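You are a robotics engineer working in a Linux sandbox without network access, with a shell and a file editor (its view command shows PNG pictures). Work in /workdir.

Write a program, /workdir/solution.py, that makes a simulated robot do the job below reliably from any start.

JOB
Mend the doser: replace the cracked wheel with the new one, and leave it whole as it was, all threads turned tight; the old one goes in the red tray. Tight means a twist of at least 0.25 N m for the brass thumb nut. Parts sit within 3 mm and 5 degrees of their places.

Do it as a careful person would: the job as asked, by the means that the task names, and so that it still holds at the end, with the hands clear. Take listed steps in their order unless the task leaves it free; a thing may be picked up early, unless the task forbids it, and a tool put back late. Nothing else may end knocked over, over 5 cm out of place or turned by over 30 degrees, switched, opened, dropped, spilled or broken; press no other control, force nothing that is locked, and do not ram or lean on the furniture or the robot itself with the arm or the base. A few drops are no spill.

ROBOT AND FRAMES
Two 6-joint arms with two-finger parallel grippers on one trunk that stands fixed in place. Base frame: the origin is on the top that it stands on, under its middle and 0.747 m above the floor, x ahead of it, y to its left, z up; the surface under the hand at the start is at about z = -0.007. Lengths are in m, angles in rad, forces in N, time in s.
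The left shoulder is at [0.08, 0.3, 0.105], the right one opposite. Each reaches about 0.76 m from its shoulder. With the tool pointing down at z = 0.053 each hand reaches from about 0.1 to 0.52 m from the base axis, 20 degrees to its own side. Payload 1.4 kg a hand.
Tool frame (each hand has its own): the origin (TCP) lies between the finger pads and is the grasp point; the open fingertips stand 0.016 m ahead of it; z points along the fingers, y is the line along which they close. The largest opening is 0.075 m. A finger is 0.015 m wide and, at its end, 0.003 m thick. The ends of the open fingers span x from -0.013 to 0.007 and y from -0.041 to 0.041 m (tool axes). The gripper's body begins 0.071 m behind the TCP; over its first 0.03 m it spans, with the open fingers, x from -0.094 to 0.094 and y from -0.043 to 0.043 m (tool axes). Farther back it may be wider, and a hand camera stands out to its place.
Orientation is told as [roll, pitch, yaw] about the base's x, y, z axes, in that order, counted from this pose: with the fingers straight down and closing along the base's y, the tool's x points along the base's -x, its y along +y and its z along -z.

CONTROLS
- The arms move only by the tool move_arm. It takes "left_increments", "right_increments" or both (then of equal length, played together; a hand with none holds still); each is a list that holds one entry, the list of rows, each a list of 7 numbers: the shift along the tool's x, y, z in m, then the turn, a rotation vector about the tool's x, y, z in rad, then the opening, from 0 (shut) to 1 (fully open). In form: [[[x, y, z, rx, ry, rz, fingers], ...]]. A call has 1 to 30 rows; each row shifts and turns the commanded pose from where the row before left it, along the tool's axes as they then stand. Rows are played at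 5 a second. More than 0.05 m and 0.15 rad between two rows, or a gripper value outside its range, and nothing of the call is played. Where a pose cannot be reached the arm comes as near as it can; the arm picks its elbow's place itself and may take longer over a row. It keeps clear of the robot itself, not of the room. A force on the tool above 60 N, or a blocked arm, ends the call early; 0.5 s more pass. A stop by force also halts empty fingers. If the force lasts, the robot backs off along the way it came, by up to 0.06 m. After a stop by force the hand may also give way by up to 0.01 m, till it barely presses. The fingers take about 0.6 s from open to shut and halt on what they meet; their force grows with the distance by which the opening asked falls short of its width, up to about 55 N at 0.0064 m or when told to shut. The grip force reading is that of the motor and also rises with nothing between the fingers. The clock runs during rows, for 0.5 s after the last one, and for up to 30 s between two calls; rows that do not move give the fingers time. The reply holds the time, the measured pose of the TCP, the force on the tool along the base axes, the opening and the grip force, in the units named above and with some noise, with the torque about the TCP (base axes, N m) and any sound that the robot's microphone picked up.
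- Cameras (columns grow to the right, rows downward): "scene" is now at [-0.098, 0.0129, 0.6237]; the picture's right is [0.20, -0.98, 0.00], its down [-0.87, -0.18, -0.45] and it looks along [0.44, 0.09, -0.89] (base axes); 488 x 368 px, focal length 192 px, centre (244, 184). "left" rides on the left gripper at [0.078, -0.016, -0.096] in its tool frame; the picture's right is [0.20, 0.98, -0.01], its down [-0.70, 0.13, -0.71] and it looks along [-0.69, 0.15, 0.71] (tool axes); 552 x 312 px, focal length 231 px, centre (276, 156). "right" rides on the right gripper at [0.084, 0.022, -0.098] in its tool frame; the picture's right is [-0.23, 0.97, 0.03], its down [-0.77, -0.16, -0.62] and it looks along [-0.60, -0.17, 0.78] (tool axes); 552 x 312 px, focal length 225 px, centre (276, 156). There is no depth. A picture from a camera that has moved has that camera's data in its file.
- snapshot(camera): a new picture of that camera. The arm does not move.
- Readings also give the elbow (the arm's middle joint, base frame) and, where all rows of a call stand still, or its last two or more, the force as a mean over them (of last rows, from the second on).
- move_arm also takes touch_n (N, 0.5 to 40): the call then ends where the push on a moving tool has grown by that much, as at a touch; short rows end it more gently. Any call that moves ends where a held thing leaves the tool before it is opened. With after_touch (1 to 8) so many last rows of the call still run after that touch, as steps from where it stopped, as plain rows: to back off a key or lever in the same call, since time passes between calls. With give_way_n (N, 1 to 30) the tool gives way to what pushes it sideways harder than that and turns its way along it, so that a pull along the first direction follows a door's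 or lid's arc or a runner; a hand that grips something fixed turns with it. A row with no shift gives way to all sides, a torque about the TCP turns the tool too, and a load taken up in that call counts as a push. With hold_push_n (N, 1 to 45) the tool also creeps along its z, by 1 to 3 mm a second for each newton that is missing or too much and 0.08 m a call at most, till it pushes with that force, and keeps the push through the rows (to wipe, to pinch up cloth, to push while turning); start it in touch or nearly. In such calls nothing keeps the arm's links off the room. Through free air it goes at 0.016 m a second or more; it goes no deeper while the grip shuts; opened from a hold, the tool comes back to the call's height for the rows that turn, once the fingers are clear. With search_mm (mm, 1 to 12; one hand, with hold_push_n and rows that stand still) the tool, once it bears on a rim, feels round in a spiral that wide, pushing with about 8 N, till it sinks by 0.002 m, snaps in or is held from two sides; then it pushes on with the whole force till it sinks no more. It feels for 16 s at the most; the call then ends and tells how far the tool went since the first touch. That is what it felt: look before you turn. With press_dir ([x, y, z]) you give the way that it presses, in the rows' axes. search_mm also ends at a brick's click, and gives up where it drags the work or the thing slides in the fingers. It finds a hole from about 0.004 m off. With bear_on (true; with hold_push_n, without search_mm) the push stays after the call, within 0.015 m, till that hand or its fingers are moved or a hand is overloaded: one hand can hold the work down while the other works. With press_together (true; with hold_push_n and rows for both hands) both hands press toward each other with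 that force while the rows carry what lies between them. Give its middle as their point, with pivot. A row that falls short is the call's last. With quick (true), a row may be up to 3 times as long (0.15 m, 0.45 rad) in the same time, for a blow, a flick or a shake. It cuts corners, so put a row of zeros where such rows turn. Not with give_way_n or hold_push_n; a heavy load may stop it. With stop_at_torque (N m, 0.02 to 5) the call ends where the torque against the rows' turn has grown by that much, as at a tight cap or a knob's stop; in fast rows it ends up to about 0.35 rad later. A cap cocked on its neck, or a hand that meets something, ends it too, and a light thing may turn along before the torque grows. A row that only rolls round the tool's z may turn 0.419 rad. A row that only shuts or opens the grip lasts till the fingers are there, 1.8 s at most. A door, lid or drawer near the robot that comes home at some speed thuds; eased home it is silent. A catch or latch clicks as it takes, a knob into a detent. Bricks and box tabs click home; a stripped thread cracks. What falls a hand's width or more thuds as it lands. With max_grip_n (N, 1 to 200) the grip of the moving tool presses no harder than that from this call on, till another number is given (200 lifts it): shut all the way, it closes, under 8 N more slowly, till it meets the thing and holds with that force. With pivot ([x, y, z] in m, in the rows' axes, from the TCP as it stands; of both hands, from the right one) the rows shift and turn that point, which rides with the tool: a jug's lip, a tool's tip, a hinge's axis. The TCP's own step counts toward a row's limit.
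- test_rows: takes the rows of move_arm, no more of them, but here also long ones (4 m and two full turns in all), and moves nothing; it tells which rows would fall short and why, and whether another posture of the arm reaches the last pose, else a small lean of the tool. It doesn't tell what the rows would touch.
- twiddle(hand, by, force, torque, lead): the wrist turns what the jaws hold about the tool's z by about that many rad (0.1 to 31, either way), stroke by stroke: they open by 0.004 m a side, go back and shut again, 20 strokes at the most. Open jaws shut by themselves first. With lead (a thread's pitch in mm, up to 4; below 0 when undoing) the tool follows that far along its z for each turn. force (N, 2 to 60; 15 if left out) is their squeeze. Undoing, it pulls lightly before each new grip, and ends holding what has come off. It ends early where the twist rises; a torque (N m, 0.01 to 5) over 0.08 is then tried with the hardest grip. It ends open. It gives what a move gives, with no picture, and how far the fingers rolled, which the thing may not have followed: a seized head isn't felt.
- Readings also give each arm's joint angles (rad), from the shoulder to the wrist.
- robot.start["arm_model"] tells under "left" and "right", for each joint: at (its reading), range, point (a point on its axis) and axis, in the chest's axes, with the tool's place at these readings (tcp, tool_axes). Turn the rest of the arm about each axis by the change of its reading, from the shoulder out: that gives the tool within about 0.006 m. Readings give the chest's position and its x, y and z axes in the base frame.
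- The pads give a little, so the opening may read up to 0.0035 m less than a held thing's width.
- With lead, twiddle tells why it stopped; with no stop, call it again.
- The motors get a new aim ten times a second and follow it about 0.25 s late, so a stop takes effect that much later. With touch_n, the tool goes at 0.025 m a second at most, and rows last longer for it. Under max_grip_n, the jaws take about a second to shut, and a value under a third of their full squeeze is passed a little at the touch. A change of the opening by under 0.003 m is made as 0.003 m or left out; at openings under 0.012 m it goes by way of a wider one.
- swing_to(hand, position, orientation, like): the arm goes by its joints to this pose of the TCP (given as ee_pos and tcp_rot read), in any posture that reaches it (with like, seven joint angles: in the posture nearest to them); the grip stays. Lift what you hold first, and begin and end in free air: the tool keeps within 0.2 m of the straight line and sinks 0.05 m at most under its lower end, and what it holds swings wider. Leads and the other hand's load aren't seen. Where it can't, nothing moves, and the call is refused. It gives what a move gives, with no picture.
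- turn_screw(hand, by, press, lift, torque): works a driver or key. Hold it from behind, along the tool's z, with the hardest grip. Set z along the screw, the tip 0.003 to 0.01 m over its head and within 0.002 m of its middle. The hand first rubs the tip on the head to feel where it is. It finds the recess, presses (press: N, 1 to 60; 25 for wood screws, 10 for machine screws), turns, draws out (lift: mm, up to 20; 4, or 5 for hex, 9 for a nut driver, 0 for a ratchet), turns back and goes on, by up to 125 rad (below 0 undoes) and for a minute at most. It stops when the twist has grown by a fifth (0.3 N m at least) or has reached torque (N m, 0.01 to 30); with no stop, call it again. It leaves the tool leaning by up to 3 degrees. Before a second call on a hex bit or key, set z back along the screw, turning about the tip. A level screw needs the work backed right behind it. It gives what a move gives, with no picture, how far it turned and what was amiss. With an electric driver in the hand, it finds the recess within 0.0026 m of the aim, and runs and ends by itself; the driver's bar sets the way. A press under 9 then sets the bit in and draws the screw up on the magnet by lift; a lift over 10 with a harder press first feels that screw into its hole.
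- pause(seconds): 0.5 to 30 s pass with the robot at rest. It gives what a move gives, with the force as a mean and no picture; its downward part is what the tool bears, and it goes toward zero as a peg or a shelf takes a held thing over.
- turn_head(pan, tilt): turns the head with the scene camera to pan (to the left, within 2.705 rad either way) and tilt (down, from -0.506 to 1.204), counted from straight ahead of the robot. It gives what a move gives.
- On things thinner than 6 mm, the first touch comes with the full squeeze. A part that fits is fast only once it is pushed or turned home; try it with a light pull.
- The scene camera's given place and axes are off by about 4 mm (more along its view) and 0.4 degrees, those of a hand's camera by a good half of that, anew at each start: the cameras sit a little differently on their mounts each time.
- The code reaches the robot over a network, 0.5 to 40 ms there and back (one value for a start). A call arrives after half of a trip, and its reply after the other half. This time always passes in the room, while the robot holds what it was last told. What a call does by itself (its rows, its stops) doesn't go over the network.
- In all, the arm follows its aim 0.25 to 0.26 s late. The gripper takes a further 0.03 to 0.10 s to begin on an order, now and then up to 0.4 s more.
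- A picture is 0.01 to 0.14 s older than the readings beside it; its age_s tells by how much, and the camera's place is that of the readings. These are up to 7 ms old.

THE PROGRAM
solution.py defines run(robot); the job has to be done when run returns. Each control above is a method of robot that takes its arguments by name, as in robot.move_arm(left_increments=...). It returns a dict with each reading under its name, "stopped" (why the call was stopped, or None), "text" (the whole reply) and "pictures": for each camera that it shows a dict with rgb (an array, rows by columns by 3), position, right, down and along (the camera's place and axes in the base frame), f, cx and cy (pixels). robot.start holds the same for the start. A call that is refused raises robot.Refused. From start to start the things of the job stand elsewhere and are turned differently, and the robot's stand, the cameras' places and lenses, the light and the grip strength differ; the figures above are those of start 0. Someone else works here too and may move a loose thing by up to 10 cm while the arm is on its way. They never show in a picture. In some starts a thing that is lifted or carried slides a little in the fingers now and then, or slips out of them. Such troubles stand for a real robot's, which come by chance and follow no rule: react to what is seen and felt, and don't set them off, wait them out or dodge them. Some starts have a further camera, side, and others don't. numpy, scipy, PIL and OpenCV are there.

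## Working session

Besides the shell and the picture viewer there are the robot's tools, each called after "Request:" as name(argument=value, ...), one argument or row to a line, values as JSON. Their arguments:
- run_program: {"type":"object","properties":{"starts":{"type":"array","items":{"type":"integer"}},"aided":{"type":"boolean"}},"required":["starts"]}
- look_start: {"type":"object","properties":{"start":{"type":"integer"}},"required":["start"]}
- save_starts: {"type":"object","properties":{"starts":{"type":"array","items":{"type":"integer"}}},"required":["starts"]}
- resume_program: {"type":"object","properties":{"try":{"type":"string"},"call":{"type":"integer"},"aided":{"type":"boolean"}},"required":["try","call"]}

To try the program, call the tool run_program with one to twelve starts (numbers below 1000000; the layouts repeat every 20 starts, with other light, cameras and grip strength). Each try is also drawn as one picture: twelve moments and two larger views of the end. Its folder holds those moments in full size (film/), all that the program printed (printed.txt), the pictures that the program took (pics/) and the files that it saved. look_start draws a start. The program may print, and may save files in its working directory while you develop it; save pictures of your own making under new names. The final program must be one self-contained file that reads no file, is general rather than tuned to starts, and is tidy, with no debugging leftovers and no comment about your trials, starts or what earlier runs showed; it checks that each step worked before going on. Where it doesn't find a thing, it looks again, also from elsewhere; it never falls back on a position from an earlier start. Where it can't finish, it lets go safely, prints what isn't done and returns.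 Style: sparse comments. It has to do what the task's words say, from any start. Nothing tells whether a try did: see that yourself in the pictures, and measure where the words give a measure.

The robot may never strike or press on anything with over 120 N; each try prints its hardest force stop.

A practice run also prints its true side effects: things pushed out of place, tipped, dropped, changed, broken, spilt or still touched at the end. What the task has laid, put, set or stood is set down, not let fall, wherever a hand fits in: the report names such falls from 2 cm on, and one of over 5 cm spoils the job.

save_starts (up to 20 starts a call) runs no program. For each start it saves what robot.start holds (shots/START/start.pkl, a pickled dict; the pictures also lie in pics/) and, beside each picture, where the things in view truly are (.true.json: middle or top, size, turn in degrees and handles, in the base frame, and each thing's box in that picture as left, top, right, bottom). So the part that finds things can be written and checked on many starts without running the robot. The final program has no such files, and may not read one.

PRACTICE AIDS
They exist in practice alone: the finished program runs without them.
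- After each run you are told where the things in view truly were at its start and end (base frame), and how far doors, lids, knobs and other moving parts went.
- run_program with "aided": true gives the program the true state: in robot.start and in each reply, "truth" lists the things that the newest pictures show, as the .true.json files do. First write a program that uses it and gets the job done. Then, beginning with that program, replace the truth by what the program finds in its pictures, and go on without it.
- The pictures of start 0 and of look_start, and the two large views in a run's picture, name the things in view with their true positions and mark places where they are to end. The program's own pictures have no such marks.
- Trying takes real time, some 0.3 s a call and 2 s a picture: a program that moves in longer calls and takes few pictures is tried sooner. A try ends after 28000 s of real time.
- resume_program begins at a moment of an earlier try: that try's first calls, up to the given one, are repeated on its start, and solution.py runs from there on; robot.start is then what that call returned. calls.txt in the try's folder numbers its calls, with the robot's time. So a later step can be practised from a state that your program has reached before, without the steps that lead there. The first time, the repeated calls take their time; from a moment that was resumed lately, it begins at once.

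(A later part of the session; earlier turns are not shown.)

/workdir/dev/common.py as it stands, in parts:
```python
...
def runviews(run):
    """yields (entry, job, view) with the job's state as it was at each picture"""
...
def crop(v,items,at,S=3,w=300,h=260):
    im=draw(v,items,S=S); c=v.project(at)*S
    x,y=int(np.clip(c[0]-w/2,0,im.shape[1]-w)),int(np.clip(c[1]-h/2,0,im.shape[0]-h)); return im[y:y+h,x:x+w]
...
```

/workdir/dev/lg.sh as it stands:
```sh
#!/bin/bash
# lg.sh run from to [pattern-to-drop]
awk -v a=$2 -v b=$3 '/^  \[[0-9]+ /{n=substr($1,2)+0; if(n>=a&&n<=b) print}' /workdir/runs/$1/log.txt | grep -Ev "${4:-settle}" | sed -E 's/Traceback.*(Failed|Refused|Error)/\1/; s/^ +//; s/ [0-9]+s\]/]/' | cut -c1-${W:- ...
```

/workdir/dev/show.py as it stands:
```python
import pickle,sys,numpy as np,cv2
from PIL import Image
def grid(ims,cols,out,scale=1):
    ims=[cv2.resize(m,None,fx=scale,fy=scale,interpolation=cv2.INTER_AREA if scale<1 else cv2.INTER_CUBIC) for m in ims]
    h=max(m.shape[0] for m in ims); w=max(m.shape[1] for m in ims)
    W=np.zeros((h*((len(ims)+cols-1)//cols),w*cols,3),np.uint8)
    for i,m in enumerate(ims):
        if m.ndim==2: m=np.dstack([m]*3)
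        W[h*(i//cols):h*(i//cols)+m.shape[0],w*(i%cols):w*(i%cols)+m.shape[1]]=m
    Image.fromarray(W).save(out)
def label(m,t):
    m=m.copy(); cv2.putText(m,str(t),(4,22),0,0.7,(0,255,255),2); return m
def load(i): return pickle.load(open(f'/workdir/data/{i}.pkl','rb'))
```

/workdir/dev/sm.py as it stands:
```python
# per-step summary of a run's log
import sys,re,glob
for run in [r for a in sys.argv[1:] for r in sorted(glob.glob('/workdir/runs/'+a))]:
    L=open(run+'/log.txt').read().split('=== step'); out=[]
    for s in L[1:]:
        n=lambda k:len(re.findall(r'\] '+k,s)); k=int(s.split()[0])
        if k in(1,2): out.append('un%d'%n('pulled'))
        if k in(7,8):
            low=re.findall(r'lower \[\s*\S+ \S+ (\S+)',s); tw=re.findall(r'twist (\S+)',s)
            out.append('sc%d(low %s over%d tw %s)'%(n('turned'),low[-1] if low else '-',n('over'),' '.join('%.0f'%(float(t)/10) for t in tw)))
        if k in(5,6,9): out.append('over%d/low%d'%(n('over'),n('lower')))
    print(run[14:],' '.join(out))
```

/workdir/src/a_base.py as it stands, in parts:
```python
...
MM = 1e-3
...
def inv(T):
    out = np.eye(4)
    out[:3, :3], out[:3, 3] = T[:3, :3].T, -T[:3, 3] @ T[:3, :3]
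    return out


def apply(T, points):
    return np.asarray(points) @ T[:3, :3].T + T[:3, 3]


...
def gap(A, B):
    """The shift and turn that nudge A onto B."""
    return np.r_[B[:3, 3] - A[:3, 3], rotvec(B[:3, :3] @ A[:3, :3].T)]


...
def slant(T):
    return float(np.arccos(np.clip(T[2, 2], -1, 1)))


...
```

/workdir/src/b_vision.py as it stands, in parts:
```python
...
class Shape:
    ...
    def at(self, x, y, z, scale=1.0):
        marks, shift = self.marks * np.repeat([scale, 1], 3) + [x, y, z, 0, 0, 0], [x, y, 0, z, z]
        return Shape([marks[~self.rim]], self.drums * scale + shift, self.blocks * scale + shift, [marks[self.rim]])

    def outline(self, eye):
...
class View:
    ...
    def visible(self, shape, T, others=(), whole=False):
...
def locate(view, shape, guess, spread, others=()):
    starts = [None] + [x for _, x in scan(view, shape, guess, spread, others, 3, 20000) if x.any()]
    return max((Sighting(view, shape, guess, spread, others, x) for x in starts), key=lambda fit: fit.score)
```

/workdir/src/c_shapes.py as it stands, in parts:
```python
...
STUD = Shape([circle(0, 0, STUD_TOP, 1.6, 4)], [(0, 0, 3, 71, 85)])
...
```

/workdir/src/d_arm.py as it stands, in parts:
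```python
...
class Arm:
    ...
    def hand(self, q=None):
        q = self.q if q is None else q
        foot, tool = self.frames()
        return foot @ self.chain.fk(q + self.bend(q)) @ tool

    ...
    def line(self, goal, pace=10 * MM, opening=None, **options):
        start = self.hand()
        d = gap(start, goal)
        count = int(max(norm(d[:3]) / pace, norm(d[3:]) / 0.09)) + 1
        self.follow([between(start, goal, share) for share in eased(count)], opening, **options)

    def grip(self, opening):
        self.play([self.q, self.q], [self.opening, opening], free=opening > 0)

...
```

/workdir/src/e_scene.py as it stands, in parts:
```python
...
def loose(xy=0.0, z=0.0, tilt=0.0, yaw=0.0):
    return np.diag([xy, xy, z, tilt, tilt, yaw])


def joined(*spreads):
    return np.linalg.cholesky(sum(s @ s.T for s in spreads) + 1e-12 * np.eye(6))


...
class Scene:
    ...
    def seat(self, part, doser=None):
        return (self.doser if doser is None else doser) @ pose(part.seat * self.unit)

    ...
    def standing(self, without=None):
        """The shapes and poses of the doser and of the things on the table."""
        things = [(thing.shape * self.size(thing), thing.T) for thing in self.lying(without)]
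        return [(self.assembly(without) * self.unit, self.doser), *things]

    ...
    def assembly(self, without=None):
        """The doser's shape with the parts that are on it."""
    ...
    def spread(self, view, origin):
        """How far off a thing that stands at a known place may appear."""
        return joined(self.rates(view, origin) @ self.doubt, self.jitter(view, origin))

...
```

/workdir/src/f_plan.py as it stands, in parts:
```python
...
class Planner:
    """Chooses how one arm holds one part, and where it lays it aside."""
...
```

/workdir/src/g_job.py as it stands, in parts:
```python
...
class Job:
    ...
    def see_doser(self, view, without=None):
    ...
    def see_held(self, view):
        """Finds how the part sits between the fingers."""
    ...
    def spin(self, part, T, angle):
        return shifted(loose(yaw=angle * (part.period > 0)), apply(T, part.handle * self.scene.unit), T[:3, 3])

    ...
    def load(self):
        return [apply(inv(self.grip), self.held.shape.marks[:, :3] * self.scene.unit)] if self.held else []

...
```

Request:
run_program(
  starts=[22,23,30,24,28,29,31,32,33,34],
  aided=true,
)

```text
start 22: the program ran to its end; ended at 736 s after 544 calls; force stops 0; side effects: none; picture: runs/023_start22/film.png
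truly, at the start (base frame, m): new wheel middle [0.177, 0.238, 0.012], turned -133.0 degrees; doser cover middle [0.348, 0.234, 0.091], turned -129.0 degrees; brass thumb nut middle [0.396, 0.293, 0.076], turned -129.0 degrees; brass thumb nut middle [0.299, 0.175, 0.076], turned -129.0 degrees; black doser knob middle [0.347, 0.234, 0.097], turned -129.0 degrees; cracked wheel middle [0.347, 0.234, 0.068], turned -129.0 degrees; red tray top [0.482, 0.469, 0.0], turned -133.0 degrees; red tray middle [0.482, 0.469, 0.008], turned -133.0 degrees; leaflet middle [0.651, 0.121, 0.135], turned -146.0 degrees
truly, at the end (base frame, m): new wheel middle [0.348, 0.234, 0.068], turned -70.0 degrees; doser cover middle [0.349, 0.234, 0.091], turned -130.0 degrees; brass thumb nut middle [0.396, 0.293, 0.076], turned -17.0 degrees; brass thumb nut middle [0.299, 0.175, 0.076], turned -17.0 degrees; black doser knob middle [0.347, 0.234, 0.097], turned -109.0 degrees; cracked wheel middle [0.476, 0.462, 0.016], turned -142.0 degrees; red tray top [0.482, 0.469, 0.0], turned -133.0 degrees; red tray middle [0.482, 0.469, 0.008], turned -133.0 degrees
Trouble: the left arm was stopped: stopped in row 11 (left hand): the held thing left the tool; the commanded pose is now the measured one.
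The doser is mended.
calls 544 pics 62 clock 736.0 real 849

start 23: the program ran to its end; ended at 881 s after 592 calls; force stops 0; side effects: none; picture: runs/023_start23/film.png
truly, at the start (base frame, m): new wheel middle [0.148, 0.011, 0.008], turned 130.0 degrees; doser cover middle [0.199, 0.229, 0.087], turned -97.0 degrees; cracked wheel middle [0.198, 0.229, 0.064], turned -97.0 degrees; red tray top [0.232, 0.502, -0.005], turned -96.0 degrees; leaflet middle [0.481, 0.301, 0.131], turned -111.0 degrees; red tray middle [0.232, 0.502, 0.003], turned -96.0 degrees; sealed noodle cup middle [0.471, -0.622, 0.301], turned -95.0 degrees
truly, at the end (base frame, m): new wheel middle [0.198, 0.228, 0.064], turned -157.0 degrees; doser cover middle [0.2, 0.229, 0.087], turned -97.0 degrees; brass thumb nut middle [0.207, 0.306, 0.073], turned -31.0 degrees; brass thumb nut middle [0.189, 0.151, 0.073], turned -46.0 degrees; black doser knob middle [0.198, 0.229, 0.094], turned 143.0 degrees; cracked wheel middle [0.237, 0.506, 0.012], turned -46.0 degrees; red tray top [0.232, 0.502, -0.005], turned -96.0 degrees; red tray middle [0.232, 0.502, 0.003], turned -96.0 degrees; leaflet middle [0.481, 0.301, 0.131], turned -111.0 degrees; sealed noodle cup middle [0.471, -0.622, 0.301], turned -95.0 degrees; sealed noodle cup middle [0.451, -0.788, 0.301], turned -95.0 degrees
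Trouble: something is in the hand's way.
Trouble: something is in the hand's way.
Trouble: the left arm was stopped: out of reach.
The doser is mended.
calls 592 pics 75 clock 880.6 real 1006

start 30: the program ran to its end; ended at 813 s after 585 calls; force stops 0; side effects: none; picture: runs/023_start30/film.png
truly, at the start (base frame, m): doser cover middle [0.314, -0.095, 0.091], turned -88.0 degrees; cracked wheel middle [0.314, -0.095, 0.067], turned -88.0 degrees; red tray top [0.268, 0.157, -0.004], turned -96.0 degrees; red tray middle [0.268, 0.157, 0.004], turned -96.0 degrees; leaflet middle [0.651, -0.033, 0.122], turned -84.0 degrees
truly, at the end (base frame, m): red tray top [0.268, 0.157, -0.004], turned -96.0 degrees
The doser is mended.
calls 585 pics 58 clock 813.3 real 940

start 24: the program ran to its end; ended at 715 s after 529 calls; force stops 0; side effects: none; picture: runs/023_start24/film.png
truly, at the start (base frame, m): doser cover middle [0.299, 0.166, 0.092], turned -132.0 degrees; brass thumb nut middle [0.348, 0.221, 0.078], turned -132.0 degrees; red tray top [0.478, 0.385, 0.004], turned -121.0 degrees; red tray middle [0.478, 0.385, 0.012], turned -121.0 degrees; leaflet middle [0.602, -0.017, 0.13], turned -124.0 degrees
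truly, at the end (base frame, m): new wheel middle [0.298, 0.166, 0.07], turned -72.0 degrees; doser cover middle [0.299, 0.165, 0.092], turned -132.0 degrees; brass thumb nut middle [0.348, 0.221, 0.078], turned -133.0 degrees; brass thumb nut middle [0.249, 0.111, 0.078], turned -140.0 degrees; black doser knob middle [0.299, 0.166, 0.098], turned -132.0 degrees; cracked wheel middle [0.479, 0.384, 0.02], turned -91.0 degrees; red tray top [0.478, 0.385, 0.004], turned -121.0 degrees; red tray middle [0.478, 0.385, 0.012], turned -121.0 degrees
The doser is mended.
calls 529 pics 68 clock 714.8 real 827

start 28: the program ran to its end; ended at 745 s after 545 calls; force stops 0; side effects: none; picture: runs/023_start28/film.png
truly, at the start (base frame, m): new wheel middle [0.154, -0.039, 0.009], turned -30.0 degrees; doser cover middle [0.368, 0.219, 0.085], turned -139.0 degrees; brass thumb nut middle [0.424, 0.268, 0.071], turned -139.0 degrees; brass thumb nut middle [0.311, 0.171, 0.071], turned -139.0 degrees; black doser knob middle [0.368, 0.22, 0.091], turned -139.0 degrees; cracked wheel middle [0.368, 0.22, 0.063], turned -139.0 degrees; red tray middle [0.543, 0.44, 0.006], turned -140.0 degrees; leaflet middle [0.637, -0.025, 0.126], turned -141.0 degrees
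truly, at the end (base frame, m): new wheel middle [0.367, 0.22, 0.063], turned -19.0 degrees; doser cover middle [0.367, 0.219, 0.085], turned -139.0 degrees; brass thumb nut middle [0.424, 0.268, 0.071], turned -55.0 degrees; brass thumb nut middle [0.311, 0.171, 0.071], turned -91.0 degrees; black doser knob middle [0.368, 0.22, 0.091], turned -139.0 degrees; cracked wheel middle [0.542, 0.439, 0.013], turned 51.0 degrees; red tray top [0.543, 0.44, -0.003], turned -140.0 degrees; red tray middle [0.543, 0.44, 0.006], turned -140.0 degrees
The doser is mended.
calls 545 pics 62 clock 745.3 real 884

start 29: the program ran to its end; ended at 678 s after 495 calls; force stops 0; side effects: none; picture: runs/023_start29/film.png
truly, at the start (base frame, m): new wheel middle [0.359, -0.249, 0.01], turned -87.0 degrees; red tray top [0.277, 0.207, -0.003], turned -75.0 degrees; red tray middle [0.277, 0.207, 0.006], turned -75.0 degrees; leaflet middle [0.609, -0.011, 0.123], turned -84.0 degrees
truly, at the end (base frame, m): red tray top [0.277, 0.207, -0.003], turned -75.0 degrees; red tray middle [0.277, 0.207, 0.006], turned -75.0 degrees
The doser is mended.
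calls 495 pics 60 clock 678.1 real 772

start 31: the program ran to its end; ended at 743 s after 569 calls; force stops 0; side effects: none; picture: runs/023_start31/film.png
truly, at the start (base frame, m): red tray middle [0.264, 0.181, 0.006], turned -81.0 degrees; leaflet middle [0.598, -0.022, 0.132], turned -94.0 degrees
truly, at the end (base frame, m): red tray middle [0.264, 0.181, 0.006], turned -81.0 degrees
The doser is mended.
calls 569 pics 78 clock 742.9 real 863

start 32: the program ran to its end; ended at 829 s after 693 calls; force stops 0; side effects: none; picture: runs/023_start32/film.png
truly, at the start (base frame, m): doser cover middle [0.38, 0.162, 0.089], turned -141.0 degrees; brass thumb nut middle [0.438, 0.211, 0.075], turned -141.0 degrees; black doser knob middle [0.379, 0.163, 0.096], turned -141.0 degrees; cracked wheel middle [0.379, 0.163, 0.067], turned -141.0 degrees; red tray top [0.564, 0.38, -0.001], turned -146.0 degrees; red tray middle [0.564, 0.38, 0.007], turned -146.0 degrees; leaflet middle [0.647, -0.019, 0.119], turned -138.0 degrees
truly, at the end (base frame, m): new wheel middle [0.38, 0.163, 0.067], turned 40.0 degrees; doser cover middle [0.38, 0.162, 0.089], turned -141.0 degrees; brass thumb nut middle [0.438, 0.211, 0.075], turned -117.0 degrees; brass thumb nut middle [0.32, 0.114, 0.075], turned -120.0 degrees; black doser knob middle [0.379, 0.163, 0.096], turned 140.0 degrees; cracked wheel middle [0.564, 0.379, 0.015], turned -116.0 degrees; red tray middle [0.566, 0.377, 0.007], turned -146.0 degrees
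Trouble: the right thumb nut does not go on.
The doser is mended.
calls 693 pics 103 clock 829.3 real 1007

start 33: the program ran to its end; ended at 814 s after 581 calls; force stops 0; side effects: none; picture: runs/023_start33/film.png
truly, at the start (base frame, m): new wheel middle [0.184, -0.025, 0.011], turned -68.0 degrees; doser cover middle [0.321, 0.164, 0.089], turned -138.0 degrees; brass thumb nut middle [0.377, 0.215, 0.075], turned -138.0 degrees; black doser knob middle [0.32, 0.164, 0.095], turned -138.0 degrees; cracked wheel middle [0.32, 0.164, 0.066], turned -138.0 degrees; red tray top [0.519, 0.382, -0.001], turned -147.0 degrees; red tray middle [0.519, 0.382, 0.008], turned -147.0 degrees; leaflet middle [0.598, -0.019, 0.128], turned -124.0 degrees
truly, at the end (base frame, m): new wheel middle [0.32, 0.164, 0.066], turned -18.0 degrees; doser cover middle [0.321, 0.165, 0.089], turned -138.0 degrees; brass thumb nut middle [0.377, 0.215, 0.075], turned -139.0 degrees; brass thumb nut middle [0.264, 0.114, 0.075], turned -141.0 degrees; black doser knob middle [0.32, 0.164, 0.095], turned -140.0 degrees; cracked wheel middle [0.52, 0.382, 0.015], turned 23.0 degrees; red tray top [0.519, 0.382, -0.001], turned -147.0 degrees; red tray middle [0.519, 0.382, 0.008], turned -147.0 degrees
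The doser is mended.
calls 581 pics 61 clock 813.9 real 927

start 34: the program ran to its end; ended at 768 s after 588 calls; force stops 0; side effects: none; picture: runs/023_start34/film.png
truly, at the start (base frame, m): doser cover middle [0.3, 0.135, 0.097], turned -137.0 degrees; brass thumb nut middle [0.358, 0.189, 0.082], turned -137.0 degrees; red tray top [0.469, 0.368, 0.003], turned -135.0 degrees; red tray middle [0.469, 0.368, 0.011], turned -135.0 degrees; leaflet middle [0.563, -0.063, 0.122], turned -141.0 degrees
truly, at the end (base frame, m): new wheel middle [0.3, 0.135, 0.073], turned 43.0 degrees; doser cover middle [0.301, 0.135, 0.097], turned -137.0 degrees; brass thumb nut middle [0.358, 0.189, 0.082], turned 5.0 degrees; brass thumb nut middle [0.242, 0.081, 0.082], turned 9.0 degrees; black doser knob middle [0.3, 0.135, 0.104], turned -137.0 degrees; cracked wheel middle [0.467, 0.367, 0.02], turned -85.0 degrees; red tray top [0.469, 0.368, 0.003], turned -135.0 degrees; red tray middle [0.469, 0.368, 0.011], turned -135.0 degrees; leaflet middle [0.563, -0.063, 0.122], turned -141.0 degrees
The doser is mended.
calls 588 pics 68 clock 768.2 real 902
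```

```bash
cd /workdir && python dev/sm.py '023*'; cat > dev/tr.sh <<'E'
#!/bin/bash
# tr.sh run before after : context of each trouble
grep -vE "${4:-^$}" /workdir/runs/$1/log.txt | grep -B${2:-5} -A${3:-3} TROUBLE | sed -E 's/Traceback.*(Failed|Refused|Error)/\1/; s/^ +//; s/ [0-9]+s\]/]/' | cut -c1-${W:-140}
E
chmod +x dev/tr.sh; echo 22; dev/tr.sh 023_start22 5 8; echo 23; W=200 dev/tr.sh 023_start23 4 1; for r in runs/023*; do grep -hE "pushed|snap" $r/log.txt | tail -2 | sed -E 's/^ +\[[0-9]+ [0-9]+s\] //' | tr '\n' ' ' | cut -c1-120; echo; done
```

```text
023_start22 un11 un11 over2/low6 over2/low3 sc11(low 5.9 over2 tw 25 46 54) sc11(low 5.2 over3 tw 30 42 43 48 57) over2/low4
023_start23 un12 un12 over2/low7 over3/low4 sc12(low 5.7 over3 tw 28 40 51 50) sc12(low 5.2 over4 tw 43 44 35 28 34 49 57) over2/low3
023_start24 un10 un10 over2/low6 over2/low3 sc10(low 4.3 over3 tw 32 39 46 56) sc10(low 5.6 over12 tw 23 26 36 54 46) over2/low4
023_start28 un11 un11 over2/low5 over5/low4 sc11(low 4.4 over2 tw 23 21 37 44 46 49) sc11(low 5. over2 tw 24 29 21 27 34 36 35 50 53) over4/low5
023_start29 un9 un9 over4/low6 over2/low3 sc9(low 5.1 over2 tw 40 56) sc9(low 3.8 over3 tw 26 28 39 49 49) over2/low4
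023_start30 un13 un13 over2/low7 over2/low3 sc13(low 7.2 over2 tw 37 40 22 11 34 50 47) sc13(low 6.6 over2 tw 38 36 31 23 16 33 47 50) over3/low5
023_start31 un9 un9 over2/low7 over10/low6 sc9(low 6.3 over14 tw 32 37 44 59) sc9(low 5.4 over2 tw 23 40 32 43 51) over3/low5
023_start32 un9 un9 over4/low7 over5/low6 sc9(low 3.6 over3 tw 39 44 47 49) sc9(low 4.9 over33 tw 43 39 31 28 38 53 62) over8/low5
023_start33 un12 un12 over2/low6 over5/low6 sc12(low 6.6 over3 tw 35 41 49 52) sc12(low 5.7 over2 tw 20 25 36 39 48 52) over2/low4
023_start34 un11 un11 over4/low6 over4/low4 sc11(low 5.9 over4 tw 28 36 36 27 19 19 32 47 50) sc11(low 6.7 over7 tw 17 21 27 27 36 42 47 48) over2/low5
22
[217] closed 23.7 [ 0.2 -0.2 -0.7 2.2 -5.8 -2263.5]
[219] pulled [ 0.1 -0.1 8.2] F[-0.9 0.5 -2.5] T[-4. -6. -2.] w23.7
[220] lift 0 [-1. 0.3 8.8 0. 0.1 -0.9] F[-1. 0.6 -3.1] T[-6. -4. 2.] w23.7
[221] held 0.84/32/0.7 0.88/32/0.4 0.84/32/0.7 [ -0.1 -0.1 0. -11.4 2.9 -0. ]
[222] TEXT ['stopped in row 11 (left hand): the held thing left the tool; the commanded pose is now the measured one']
[222] TROUBLE Failed: the left arm was stopped: stopped in row 11 (left hand): the held thing left the tool; the commanded pose is now the m
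[225] spot red tray 0.72/99/1.6
[227] spot new wheel 0.74/211/1.1 0.20/205/2.7
[229] spot left thumb nut 0.81/64/0.5 0.81/55/0.5 0.52/31/1.3
[231] spot right thumb nut 0.77/63/0.2 0.82/32/0.9 0.27/52/2.6
[233] spot knob 0.67/82/0.6
[233] === step 3 take_off cover
[235] doser 0.52/291/0.8 [ 1. -0.1 -0. -0.5 -2.9 0.1]
[236] settle [-0.6 0.1 1.8 0.6 2.8 -0.6]
23
[299] off seat 0.73/231/0.6 0.84/180/0.5 [-0.1 -0.1 0. 3.8 -6.2 3.3] 0.8
[299] === step 6 put_on cover
[301] lying 0.53/131/1.6 [ 7.4 1.9 0.6 -3.1 -0.2 8.6]
[302] settle [ 10.6 -17. 2.3 -56.7 -40.5 0.4]
[302] TROUBLE Failed: something is in the hand's way
[305] spot red tray 0.70/97/1.7
--
[313] spot right thumb nut 0.83/63/0.4 0.38/57/0.7 0.39/44/1.1
[315] spot knob 0.81/83/0.8 0.24/66/1.5
[317] lying 0.56/146/1.5 [ 6. -0.1 0.5 -3.2 0.1 11.5]
[318] settle [ 11. -13. 5.4 -48.6 -47.6 -5.2]
[318] TROUBLE Failed: something is in the hand's way
[321] TEXT ['left hand out of reach, approached as far as the arm can: row 12 (row 12: joint 4 at its end (1 is at the shoulder); short by 0.013 m and 0.017 rad)']
[321] TROUBLE Failed: the left arm was stopped: out of reach
[324] spot red tray 0.68/98/1.7
TEXT ['heard: snap'] pushed 28 [-2.8 1.7 -7.1 13.6 18.5 0.2] F[ 1.5 -0.3 24.5] T[ 5. 1. -2.] w0.0 

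TEXT ['heard: snap'] 

TEXT ['heard: snap'] pushed 21 [-4.5 0.3 -6.6 5.2 17.7 -0.5] F[ 1.5 -0.3 20.1] T[-1. 7. -3.] w0.0 

TEXT ['heard: snap'] pushed 14 [-1.4 0.3 -3. 2.9 5.1 -4.9] F[-2.7 1.8 9.2] T[-11. 11. -8.] w0.0 

TEXT ['heard: snap'] pushed 42 [ -5.6 1.5 -13.1 8.9 25.3 2.7] F[-0.8 2.7 39.5] T[-46. -8. -10.] w0.0 

TEXT ['heard: snap'] pushed 14 [-1.3 0.3 -2.1 -4.3 12.8 -0.2] F[-2.3 -3.4 10.7] T[ 3. -5. -5.] w0.0 

TEXT ['heard: snap'] pushed 42 [-2.5 -1.3 -9.3 -2.6 9.4 0.9] F[-4.5 -3.9 39.2] T[ 13. -45. 4.] w0.0 

TEXT ['heard: snap'] pushed 14 [ 0.5 -0.1 -1.1 -1.2 -7. 0.1] F[-2.1 2.2 9.5] T[-8. -6. 5.] w0.0 

TEXT ['heard: snap'] pushed 21 [ 1.7 0.5 -0.7 3.9 -6.2 1.2] F[ 3. -1.8 20.3] T[ -5. -21. -1.] w0.0 

TEXT ['heard: snap'] pushed 42 [-0.9 -0.6 -6.6 -1.2 10.5 0.3] F[-6.3 4. 36.7] T[-31. -11. 3.] w0.0 
```

```bash
cd /workdir && dev/tr.sh 023_start32 22 8 'settle|held|doser|spot'; for r in runs/023*; do awk '/=== step 1/{exit} /lift/{printf "%s ", $4}' $r/log.txt; echo; done
```

```text
[460] over [ -1.6 -1. 0.5 -13.1 8.9 1. ]
[465] over [-0.6 1.3 -0.2 -0.5 3.6 2.8]
[470] over [ 0.4 -1. 0.4 -2.3 -4.4 -2.2]
[472] over [-0.6 -0.3 0.5 -1.6 0.9 -1.9]
[473] lower [ 1.2 -0.1 17.8 -1.8 -7.1 -4. ] F[ 3.7 -2.4 6.9] T[17. 1. 4.] w23.4
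[474] lower [ 0.6 -0.7 17.6 -11.7 -15. -1. ] F[ 3. -0.4 8.6] T[18. 1. -6.] w23.4
[476] over [ 2.1 -0.3 -2.5 -3.2 -1.5 -5.3]
[481] over [ 1.8 1.2 -1. 13.6 -10.8 4.1]
[484] over [-0.5 -0.3 0.3 -7.8 5.7 0.1]
[485] lower [ 0.6 -0.2 18.1 -3.9 -2.8 -2.2] F[ 3.5 -3.6 8.5] T[15. 6. 8.] w23.4
[486] lower [ 0.7 -0.9 18. -6.7 -4.6 1. ] F[ 4.4 -2.4 9. ] T[14. 6. -3.] w23.4
[488] over [ 1.3 -2.8 -2.5 -2.5 -11.8 -2.1]
[491] over [-1. -0.1 0.6 -1.7 4.8 -1.2]
[496] over [ 3.4 1. 1. 18. -18.3 1. ]
[501] over [ -1.4 -0.7 -0.1 -13.7 11.8 -1.3]
[505] over [0.3 0.7 0. 2.1 0.9 2.8]
[506] lower [ 1.2 -0.5 17.8 -1.1 -6.4 1.1] F[ 1.1 -1.4 4.9] T[ 9. 4. -4.] w23.4
[507] lower [ 0.9 -1. 17.7 -8.4 -13.3 -3.9] F[ 3.5 -0.6 8.7] T[13. -1. 4.] w23.4
[509] over [ 0.1 0.4 -2.6 -8.7 1.1 -9.4]
[514] over [-0.7 0.1 0.1 0.7 -2.3 -0.1]
[515] lower [ 1.6 -1.3 18. -4.3 -12.2 -0.6] F[ 3.7 -1.8 3.9] T[ 6. 2. -2.] w23.4
[516] lower [ 2.1 -0.4 17.7 -15.1 -8.8 -4.9] F[ 3.1 -2.1 9.5] T[14. 2. 4.] w23.4
[517] TROUBLE Failed: the right thumb nut does not go on
[526] over [-1.4 0.7 -6.2 -0.7 7.5 2.7]
[531] over [-0.3 0.9 -1.2 14.8 -1.5 1.4]
[533] over [ 0.1 -1.2 1.2 -9.6 2.3 -4.5]
[538] over [ 0.4 0.7 -0.5 -2.3 4.3 -0.6]
[539] lower [ -0.1 -0.4 17.7 -10. 0.8 -2.2] F[ 4.6 -2.2 7.8] T[12. 4. 4.] w23.4
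[540] lower [ -0.3 -0.9 17.5 -11.4 -0.5 -4. ] F[ 4.3 -0.8 10.5] T[16. 1. -2.] w23.4
[542] over [ 1.5 -0.9 -1.5 11.7 -16.4 -0.4]
[547] over [ 1.5 -1.2 1.7 -17.9 -5.9 2.7]
0 5 5 
0 0 
0 5 10 
0 0 
0 5 10 15 
0 5 10 
0 5 10 
0 0 
0 5 
0 5 10 
```

```bash
cd /workdir/dev && export OMP_NUM_THREADS=1 OPENBLAS_NUM_THREADS=1 && ./lg.sh 023_start23 322 350 'spot|doser' | cut -c1-110 | head -14; ./lg.sh 023_start23 236 256 'spot|doser|settle' | cut -c1-110 | tail -9; cat > v.py <<'E'
from common import *
ims=[]
for e,job,v in runviews('023_start23'):
    if e['call'] in (301,317): 
        ims.append(label(v.rgb,e['call'])); print(v.hand[:3,3],v.q,[(t['name'],t['centre'],t['yaw']) for t in e['truth'] if t['name'] in('leaflet','doser cover')],job.scene.cover.T[:3,3]*1000, v.T[:3,3],job.arms[1].hand()[:3,3])
for e,job,v in runviews('023_start32'):
    if e['call'] in (472,484,505,514):
        sc=job.scene; P=job.held; T=job.see_held(v); s=job.see_doser(v); st=apply(s.T,STUD.at(0,P.seat[1],0).outline(apply(inv(s.T),v.T[:3,3])/sc.unit)[0]*sc.unit)
        print(e['call'],s.support,s.count,gap(sc.doser,s.T)*1e3,gap(v.hand@inv(job.grasp),T)*1e3,[t['centre'] for t in e['truth'] if 'nut' in t['name']])
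        ims.append(label(crop(v,[(v.visible(P.shape*sc.unit,T)[0],(0,255,0)),(v.visible(sc.assembly()*sc.unit,s.T)[0],(255,0,255)),(st,(0,255,255))],T[:3,3],4,552,400),e['call']))
grid(ims,3,'/workdir/pics/a.png')
E
python -W ignore v.py
```

```text
[336] lying 0.52/163/1.9 [ 7.9 0.6 0.9 -4.6 -0.9 13.2]
[337] settle [-0.3 0.4 -4.2 4.7 3.5 0.4]
[338] settle [ 0.4 -0.3 -1.3 -0.2 -1. 0.3]
[339] settle [ 0.5 -0.4 -1. -0.2 -1. -0. ]
[340] closed 38.5 [-0.9 0.7 1.2 1.1 2.8 -0.4]
[342] held 0.64/127/2.2 0.64/128/1.0 0.64/127/2.2 [-2.2 1.1 -0.8 2.8 -0.4 0.4]
[344] held 0.71/127/2.0 0.71/127/0.7 0.71/127/2.0 [-1.7 -2.1 -0.5 0.5 1.6 1.1]
[344] over [ -0.2 -0.3 -18.7 -3.2 4. -1. ]
[345] settle [-0.8 0.1 -1.1 -1. 6. -1.2]
[346] settle [ 0.1 -0.2 1.5 0.9 -10.7 5. ]
[347] settle [-1.4 0.3 0.4 -6.3 -2.9 -3.1]
[348] settle [-0.2 0.6 -0.4 3.6 0.1 3.1]
[349] held 0.69/127/2.0 0.69/127/0.6 0.69/127/2.0 [-1.7 -2. -0.4 1.7 1.1 -0.4]
[349] over [ 0.2 1.1 -0.4 4. -0.9 5. ]
[245] lower [ 0.5 0.9 6.4 -2.6 -1.5 -1. ] F[ 5.5 -7.7 5.1] T[17. 7. 6.] w38.2
[245] down [ 0.5 0.9 0.4 -2.6 -1.5 -1. ]
[247] === step 4 discard cracked wheel
[251] closed 22.0 [ 0.1 -0.3 0.3 -4.6 1.7 -2.7]
[252] lift 0 [-0.6 0.2 10.6 -1.8 -4.4 1.7] F[ 0.9 -0.9 -4.5] T[-4. -2. 3.] w22.0
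[253] lift 0 [ 0.1 -0.1 19.2 1.9 4.8 0.4] F[-3.7 1.5 -4.3] T[-8. -2. -1.] w22.0
[254] lift 0 [-0.7 0.2 29.7 -0.1 -0.2 0.4] F[-1.7 0.8 -5. ] T[ -4. -12. 0.] w22.0
[255] lift 0 [-0.7 0.2 39.6 2.5 6.4 0.1] F[-2. 0.6 -4.4] T[-3. 0. 7.] w22.0
[256] lift 0 [-1.1 0.4 48.3 0.9 5.9 1.7] F[ 0.1 0. -3.7] T[-2. -8. -1.] w22.0
[ 0.34 -0.07  0.08] [0.94 0.91 0.63 1.41 1.54 0.06] [('doser cover', [0.324, -0.008, 0.018], -171.0), ('leaflet', [0.481, 0.301, 0.131], -111.0)] [325.57  -9.16 -10.74] [ 0.27 -0.01  0.17] [ 0.23 -0.41  0.2 ]
[ 0.35 -0.06  0.08] [0.92 0.89 0.68 1.41 1.54 0.06] [('doser cover', [0.329, -0.007, 0.018], -170.0), ('leaflet', [0.481, 0.301, 0.131], -111.0)] [331.44  -5.65 -10.52] [0.27 0.   0.17] [ 0.23 -0.41  0.2 ]
472 0.6447796785944121 311 [-0.12 -1.44  0.11  0.96 -1.26 -0.15] [ 0.25  0.65  0.22 -1.13  0.45 -0.  ] [[0.438, 0.211, 0.075], [0.32, 0.113, 0.097]]
484 0.6645087927445518 311 [ 0.25 -0.1   0.11  3.39 -1.36  2.8 ] [ 0.23  0.55  0.29 -0.22  0.14 -0.  ] [[0.438, 0.211, 0.075], [0.322, 0.114, 0.097]]
505 0.6473976919958989 306 [ 0.09 -0.23  0.15  2.47 -0.93  3.11] [ 0.24  0.65  0.26 -1.44  0.32 -0.  ] [[0.438, 0.211, 0.075], [0.32, 0.112, 0.097]]
514 0.655328651100355 316 [ 0.77 -0.73  0.12  1.46 -2.82  2.49] [ 0.26  0.65  0.25 -0.62  0.18 -0.  ] [[0.438, 0.211, 0.075], [0.321, 0.114, 0.097]]
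```

View /workdir/pics/a.png

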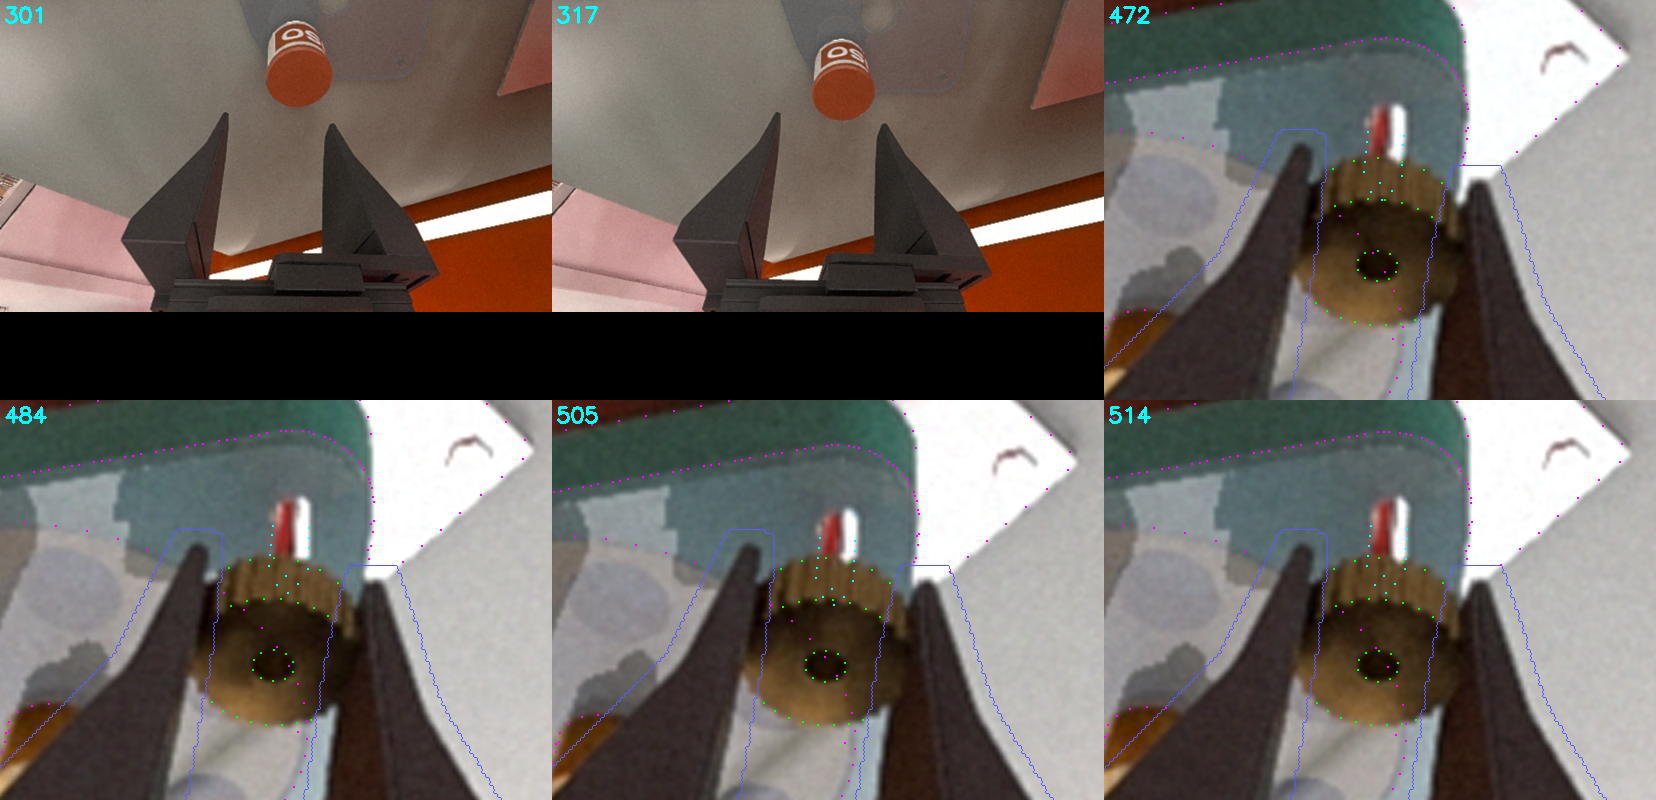

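```bash
cd /workdir/dev && export OMP_NUM_THREADS=1 OPENBLAS_NUM_THREADS=1 && grep -E "^ *30[0-3]" ../runs/023_start23/calls.txt | cut -c1-700; cat > v.py <<'E'
from common import *
np.set_printoptions(precision=3)
for e,job,v in runviews('023_start23'):
    if e['call'] in (301,336): 
        sc,a,P=job.scene,job.arm,job.scene.cover
        st=pickle.load(open('/workdir/runs/023_start23/states.pkl','rb'))[6]['scene']; sc.heights=st['heights']
        G=Planner(sc,a,P).grip(P.T,[sc.seat(P)])
        seen=locate(v,P.shape*sc.unit,P.T,joined(sc.spread(v,P.T[:3,3]),loose(2*MM),job.spin(P,P.T,0.03)),sc.standing(P))
        a.play=lambda path,*k,**kw:print(np.array([np.r_[q,a.hand(q)[:3,3],np.pi-slant(a.hand(q))] for q in [a.q]+path]))
        a.line(seen.T@G); print(a.chain.low,a.chain.high,a.command-a.q,a.gain,a.errors[:9])
E
python -W ignore v.py
```

```text
300 438.6 s move_arm
301 438.7 s snapshot
302 440.6 s move_arm
303 442.5 s move_arm
[[ 0.945  0.914  0.628  1.407  1.544  0.061  0.344 -0.068  0.083  0.084]
 [ 0.943  0.905  0.661  1.388  1.544  0.061  0.344 -0.067  0.079  0.078]
 [ 0.94   0.888  0.733  1.348  1.544  0.06   0.343 -0.063  0.069  0.063]
 [ 0.936  0.875  0.81   1.304  1.545  0.06   0.342 -0.058  0.056  0.043]
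 [ 0.931  0.869  0.874  1.265  1.545  0.059  0.341 -0.054  0.044  0.024]
 [ 0.928  0.868  0.917  1.238  1.546  0.059  0.341 -0.05   0.034  0.009]
 [ 0.926  0.869  0.933  1.228  1.546  0.058  0.341 -0.048  0.03   0.003]]
[-2.583 -1.536  0.035 -1.536  0.035 -2.059] [3.019 2.059 3.054 1.536 3.107 2.059] [ 0.006 -0.002  0.018  0.017 -0.006 -0.003] [0.25 0.25 0.25 0.25 0.25 0.25] [ 0.003 -0.002 -0.006  0.115  0.017  0.005 -0.013 -0.    -0.007]
[[ 0.883  0.876  0.722  1.39   1.545  0.519  0.348 -0.058  0.078  0.043]
 [ 0.88   0.877  0.742  1.374  1.545  0.518  0.349 -0.057  0.073  0.039]
 [ 0.874  0.881  0.782  1.339  1.545  0.516  0.351 -0.055  0.061  0.029]
 [ 0.866  0.892  0.821  1.302  1.545  0.514  0.355 -0.054  0.047  0.018]
 [ 0.859  0.904  0.847  1.273  1.545  0.512  0.357 -0.052  0.035  0.008]
 [ 0.856  0.91   0.857  1.262  1.545  0.511  0.358 -0.051  0.03   0.004]]
[-2.583 -1.536  0.035 -1.536  0.035 -2.059] [3.019 2.059 3.054 1.536 3.107 2.059] [-0.002 -0.021  0.018 -0.008  0.01   0.004] [0.25 0.25 0.25 0.25 0.25 0.25] [ 0.003 -0.002 -0.006  0.115  0.017  0.005 -0.013 -0.    -0.007]
```

```bash
cd /workdir; ls; ls src dev; wc -l src/*.py; cat build.sh; cat dev/tail.py
```

```text
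__pycache__
build.sh
data
dev
pics
runs
shots
solution.py
src
start0
summ.py
dev:
an1.py
an2.py
an3.py
bundle.py
cal.pkl
cal1.py
cal2.py
cal3.py
cal4.py
collect.py
common.py
ed.py
exp1.py
exp2.py
fitfinger.py
fitwheel.py
geom.pkl
kin.py
lg.sh
lib0.py
lib1.py
mkcache.py
mount.pkl
moved.py
sheet.py
show.py
sight.pkl
sm.py
src_019
t1.py
t10.py
t2.py
t3.py
t4.py
t5.py
t6.py
t7.py
t8.py
t9.py
tail.py
tr.sh
tri.py
v.py
vis0.py
ws.py
x1.py
x2.py
x3.py

src:
a_base.py
b_vision.py
c_shapes.py
d_arm.py
e_scene.py
f_plan.py
g_job.py
  157 src/a_base.py
  231 src/b_vision.py
   71 src/c_shapes.py
  211 src/d_arm.py
  246 src/e_scene.py
  124 src/f_plan.py
  551 src/g_job.py
 1591 total
#!/bin/bash
# build.sh [RESUME-tuple] [LAST] [extra file]
cd /workdir; { cat src/*.py dev/tail.py; echo "RESUME=${1:-None}; LAST=${2:-None}"; [ -n "$3" ] && cat "$3"; } > solution.py; python -m py_compile solution.py


# ---- development harness
import pickle, time, traceback
np.set_printoptions(precision=1, suppress=True, linewidth=220)
DEV = dict(calls=0, truth={}, reply={}, clock=0, job=None, views=[], pics=0)
LOG = open('log.txt', 'w')
def note(tag, *args):
    out = []; seen = None
    for a in args:
        if isinstance(a, Sighting): seen = a; out.append('%.2f/%d/%.1f' % (a.support, a.count, getattr(a, 'surprise', 0)))
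        elif isinstance(a, Arm): out.append('F%s T%s w%.1f' % (a.force, a.torque * 100, a.width * 1e3))
        elif isinstance(a, np.ndarray) and a.shape == (4, 4): out.append(str(gap(a, seen.T) * 1e3) if seen else '-')
        elif isinstance(a, (np.ndarray, float)): out.append(str(np.round(a * 1e3, 1)))
        else: out.append(str(a))
    print('  [%d %.0fs]' % (DEV['calls'], DEV['clock']), tag, ' '.join(' '.join(out).split()), file=LOG, flush=True)
class Spy:
    def __init__(s, robot): s._r = robot; s.start = robot.start; s.Refused = robot.Refused
    def __getattr__(s, name):
        def call(**kw):
            r = getattr(s._r, name)(**kw); DEV['calls'] += 1; DEV['clock'] = r.get('clock', DEV['clock'])
            if name != 'snapshot':
                extra = [l for l in r['text'].split('\n') if l and not l.startswith(('left_', 'right_', 'chest', 'head', 'clock')) and 'joints allow' not in l]
                if extra: note('TEXT', str(extra)[:300])
            else: DEV['truth'] = [t for t in r.get('truth', []) if 'centre' in t]; DEV['pics'] += 1
            return r
        return call
_look = Arm.look
def look(self):
    v = _look(self); job = DEV['job']; sc = job.scene
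    DEV['views'].append(dict(call=DEV['calls'], side=self.side, png=cv2.imencode('.png', v.rgb)[1], f=v.f, c=v.centre + 0.5, q=v.q, w=v.width_read, truth=DEV['truth'], state=state(job, False)))
    return v
Arm.look = look
def state(job, full=True):
    sc = job.scene
    s = dict(arms=[{k: copy.copy(v) for k, v in a.__dict__.items() if k not in ('robot', 'chain', 'first_view')} for a in job.arms],
             scene={k: copy.copy(getattr(sc, k, None)) for k in ('doser', 'first', 'unit', 'table', 'x', 'doubt') + (('ground', 'room', 'votes', 'heights', 'tone') if full else ())},
             things=[{k: copy.copy(v) for k, v in t.__dict__.items() if k != 'shape'} for t in sc.parts + [sc.tray]], arm=job.arms.index(job.arm or job.arms[0]),
             held=None if job.held is None else sc.parts.index(job.held), job={k: copy.copy(v) for k, v in job.__dict__.items() if k not in ('arms', 'arm', 'scene', 'held', 'troubles')})
    if full: s['records'] = [(job.arms.index(r.arm), *r[1:]) for r in sc.records]
    return s
def restore(job, s):
    sc = job.scene
    for a, d in zip(job.arms, s['arms']): a.__dict__.update(d)
    sc.__dict__.update(s['scene']); job.__dict__.update(s['job']); job.arm = job.arms[s['arm']]
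    for t, d in zip(sc.parts + [sc.tray], s['things']): t.__dict__.update({k: v for k, v in d.items() if k in ('T', 'seated', 'seat', 'turn')})
    job.held = None if s['held'] is None else sc.parts[s['held']]
    sc.records = [Record(job.arms[r[0]], *r[1:]) for r in s.get('records', [])]
_run, _Job = run, Job
def run(robot):
    states = {}; t0 = time.time()
    class DevJob(_Job):
        def __init__(s, r): super().__init__(r); DEV['job'] = s; s.k = RESUME[1] if RESUME else 0
        def survey(s):
            if not RESUME: return super().survey()
            restore(s, pickle.load(open('/workdir/runs/%s/states.pkl' % RESUME[0], 'rb'))[RESUME[1]])
            if 'experiment' in globals(): experiment(s); raise SystemError('experiment over')
        def steps(s): return super().steps()[RESUME[1] if RESUME else 0:LAST]
        def attempt(s, step, part):
            states[s.k] = state(s); note('=== step', s.k, step.__name__, part.name); s.k += 1
            super().attempt(step, part)
    globals()['Job'] = DevJob
    try: _run(Spy(robot))
    except Exception as e:
        note('EXC', traceback.format_exc()); print('CRASH:', repr(e))
    finally:
        print('calls', DEV['calls'], 'pics', DEV['pics'], 'clock', DEV['clock'], 'real %.0f' % (time.time() - t0))
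        pickle.dump(states, open('states.pkl', 'wb')); pickle.dump(DEV['views'], open('views.pkl', 'wb'))
```

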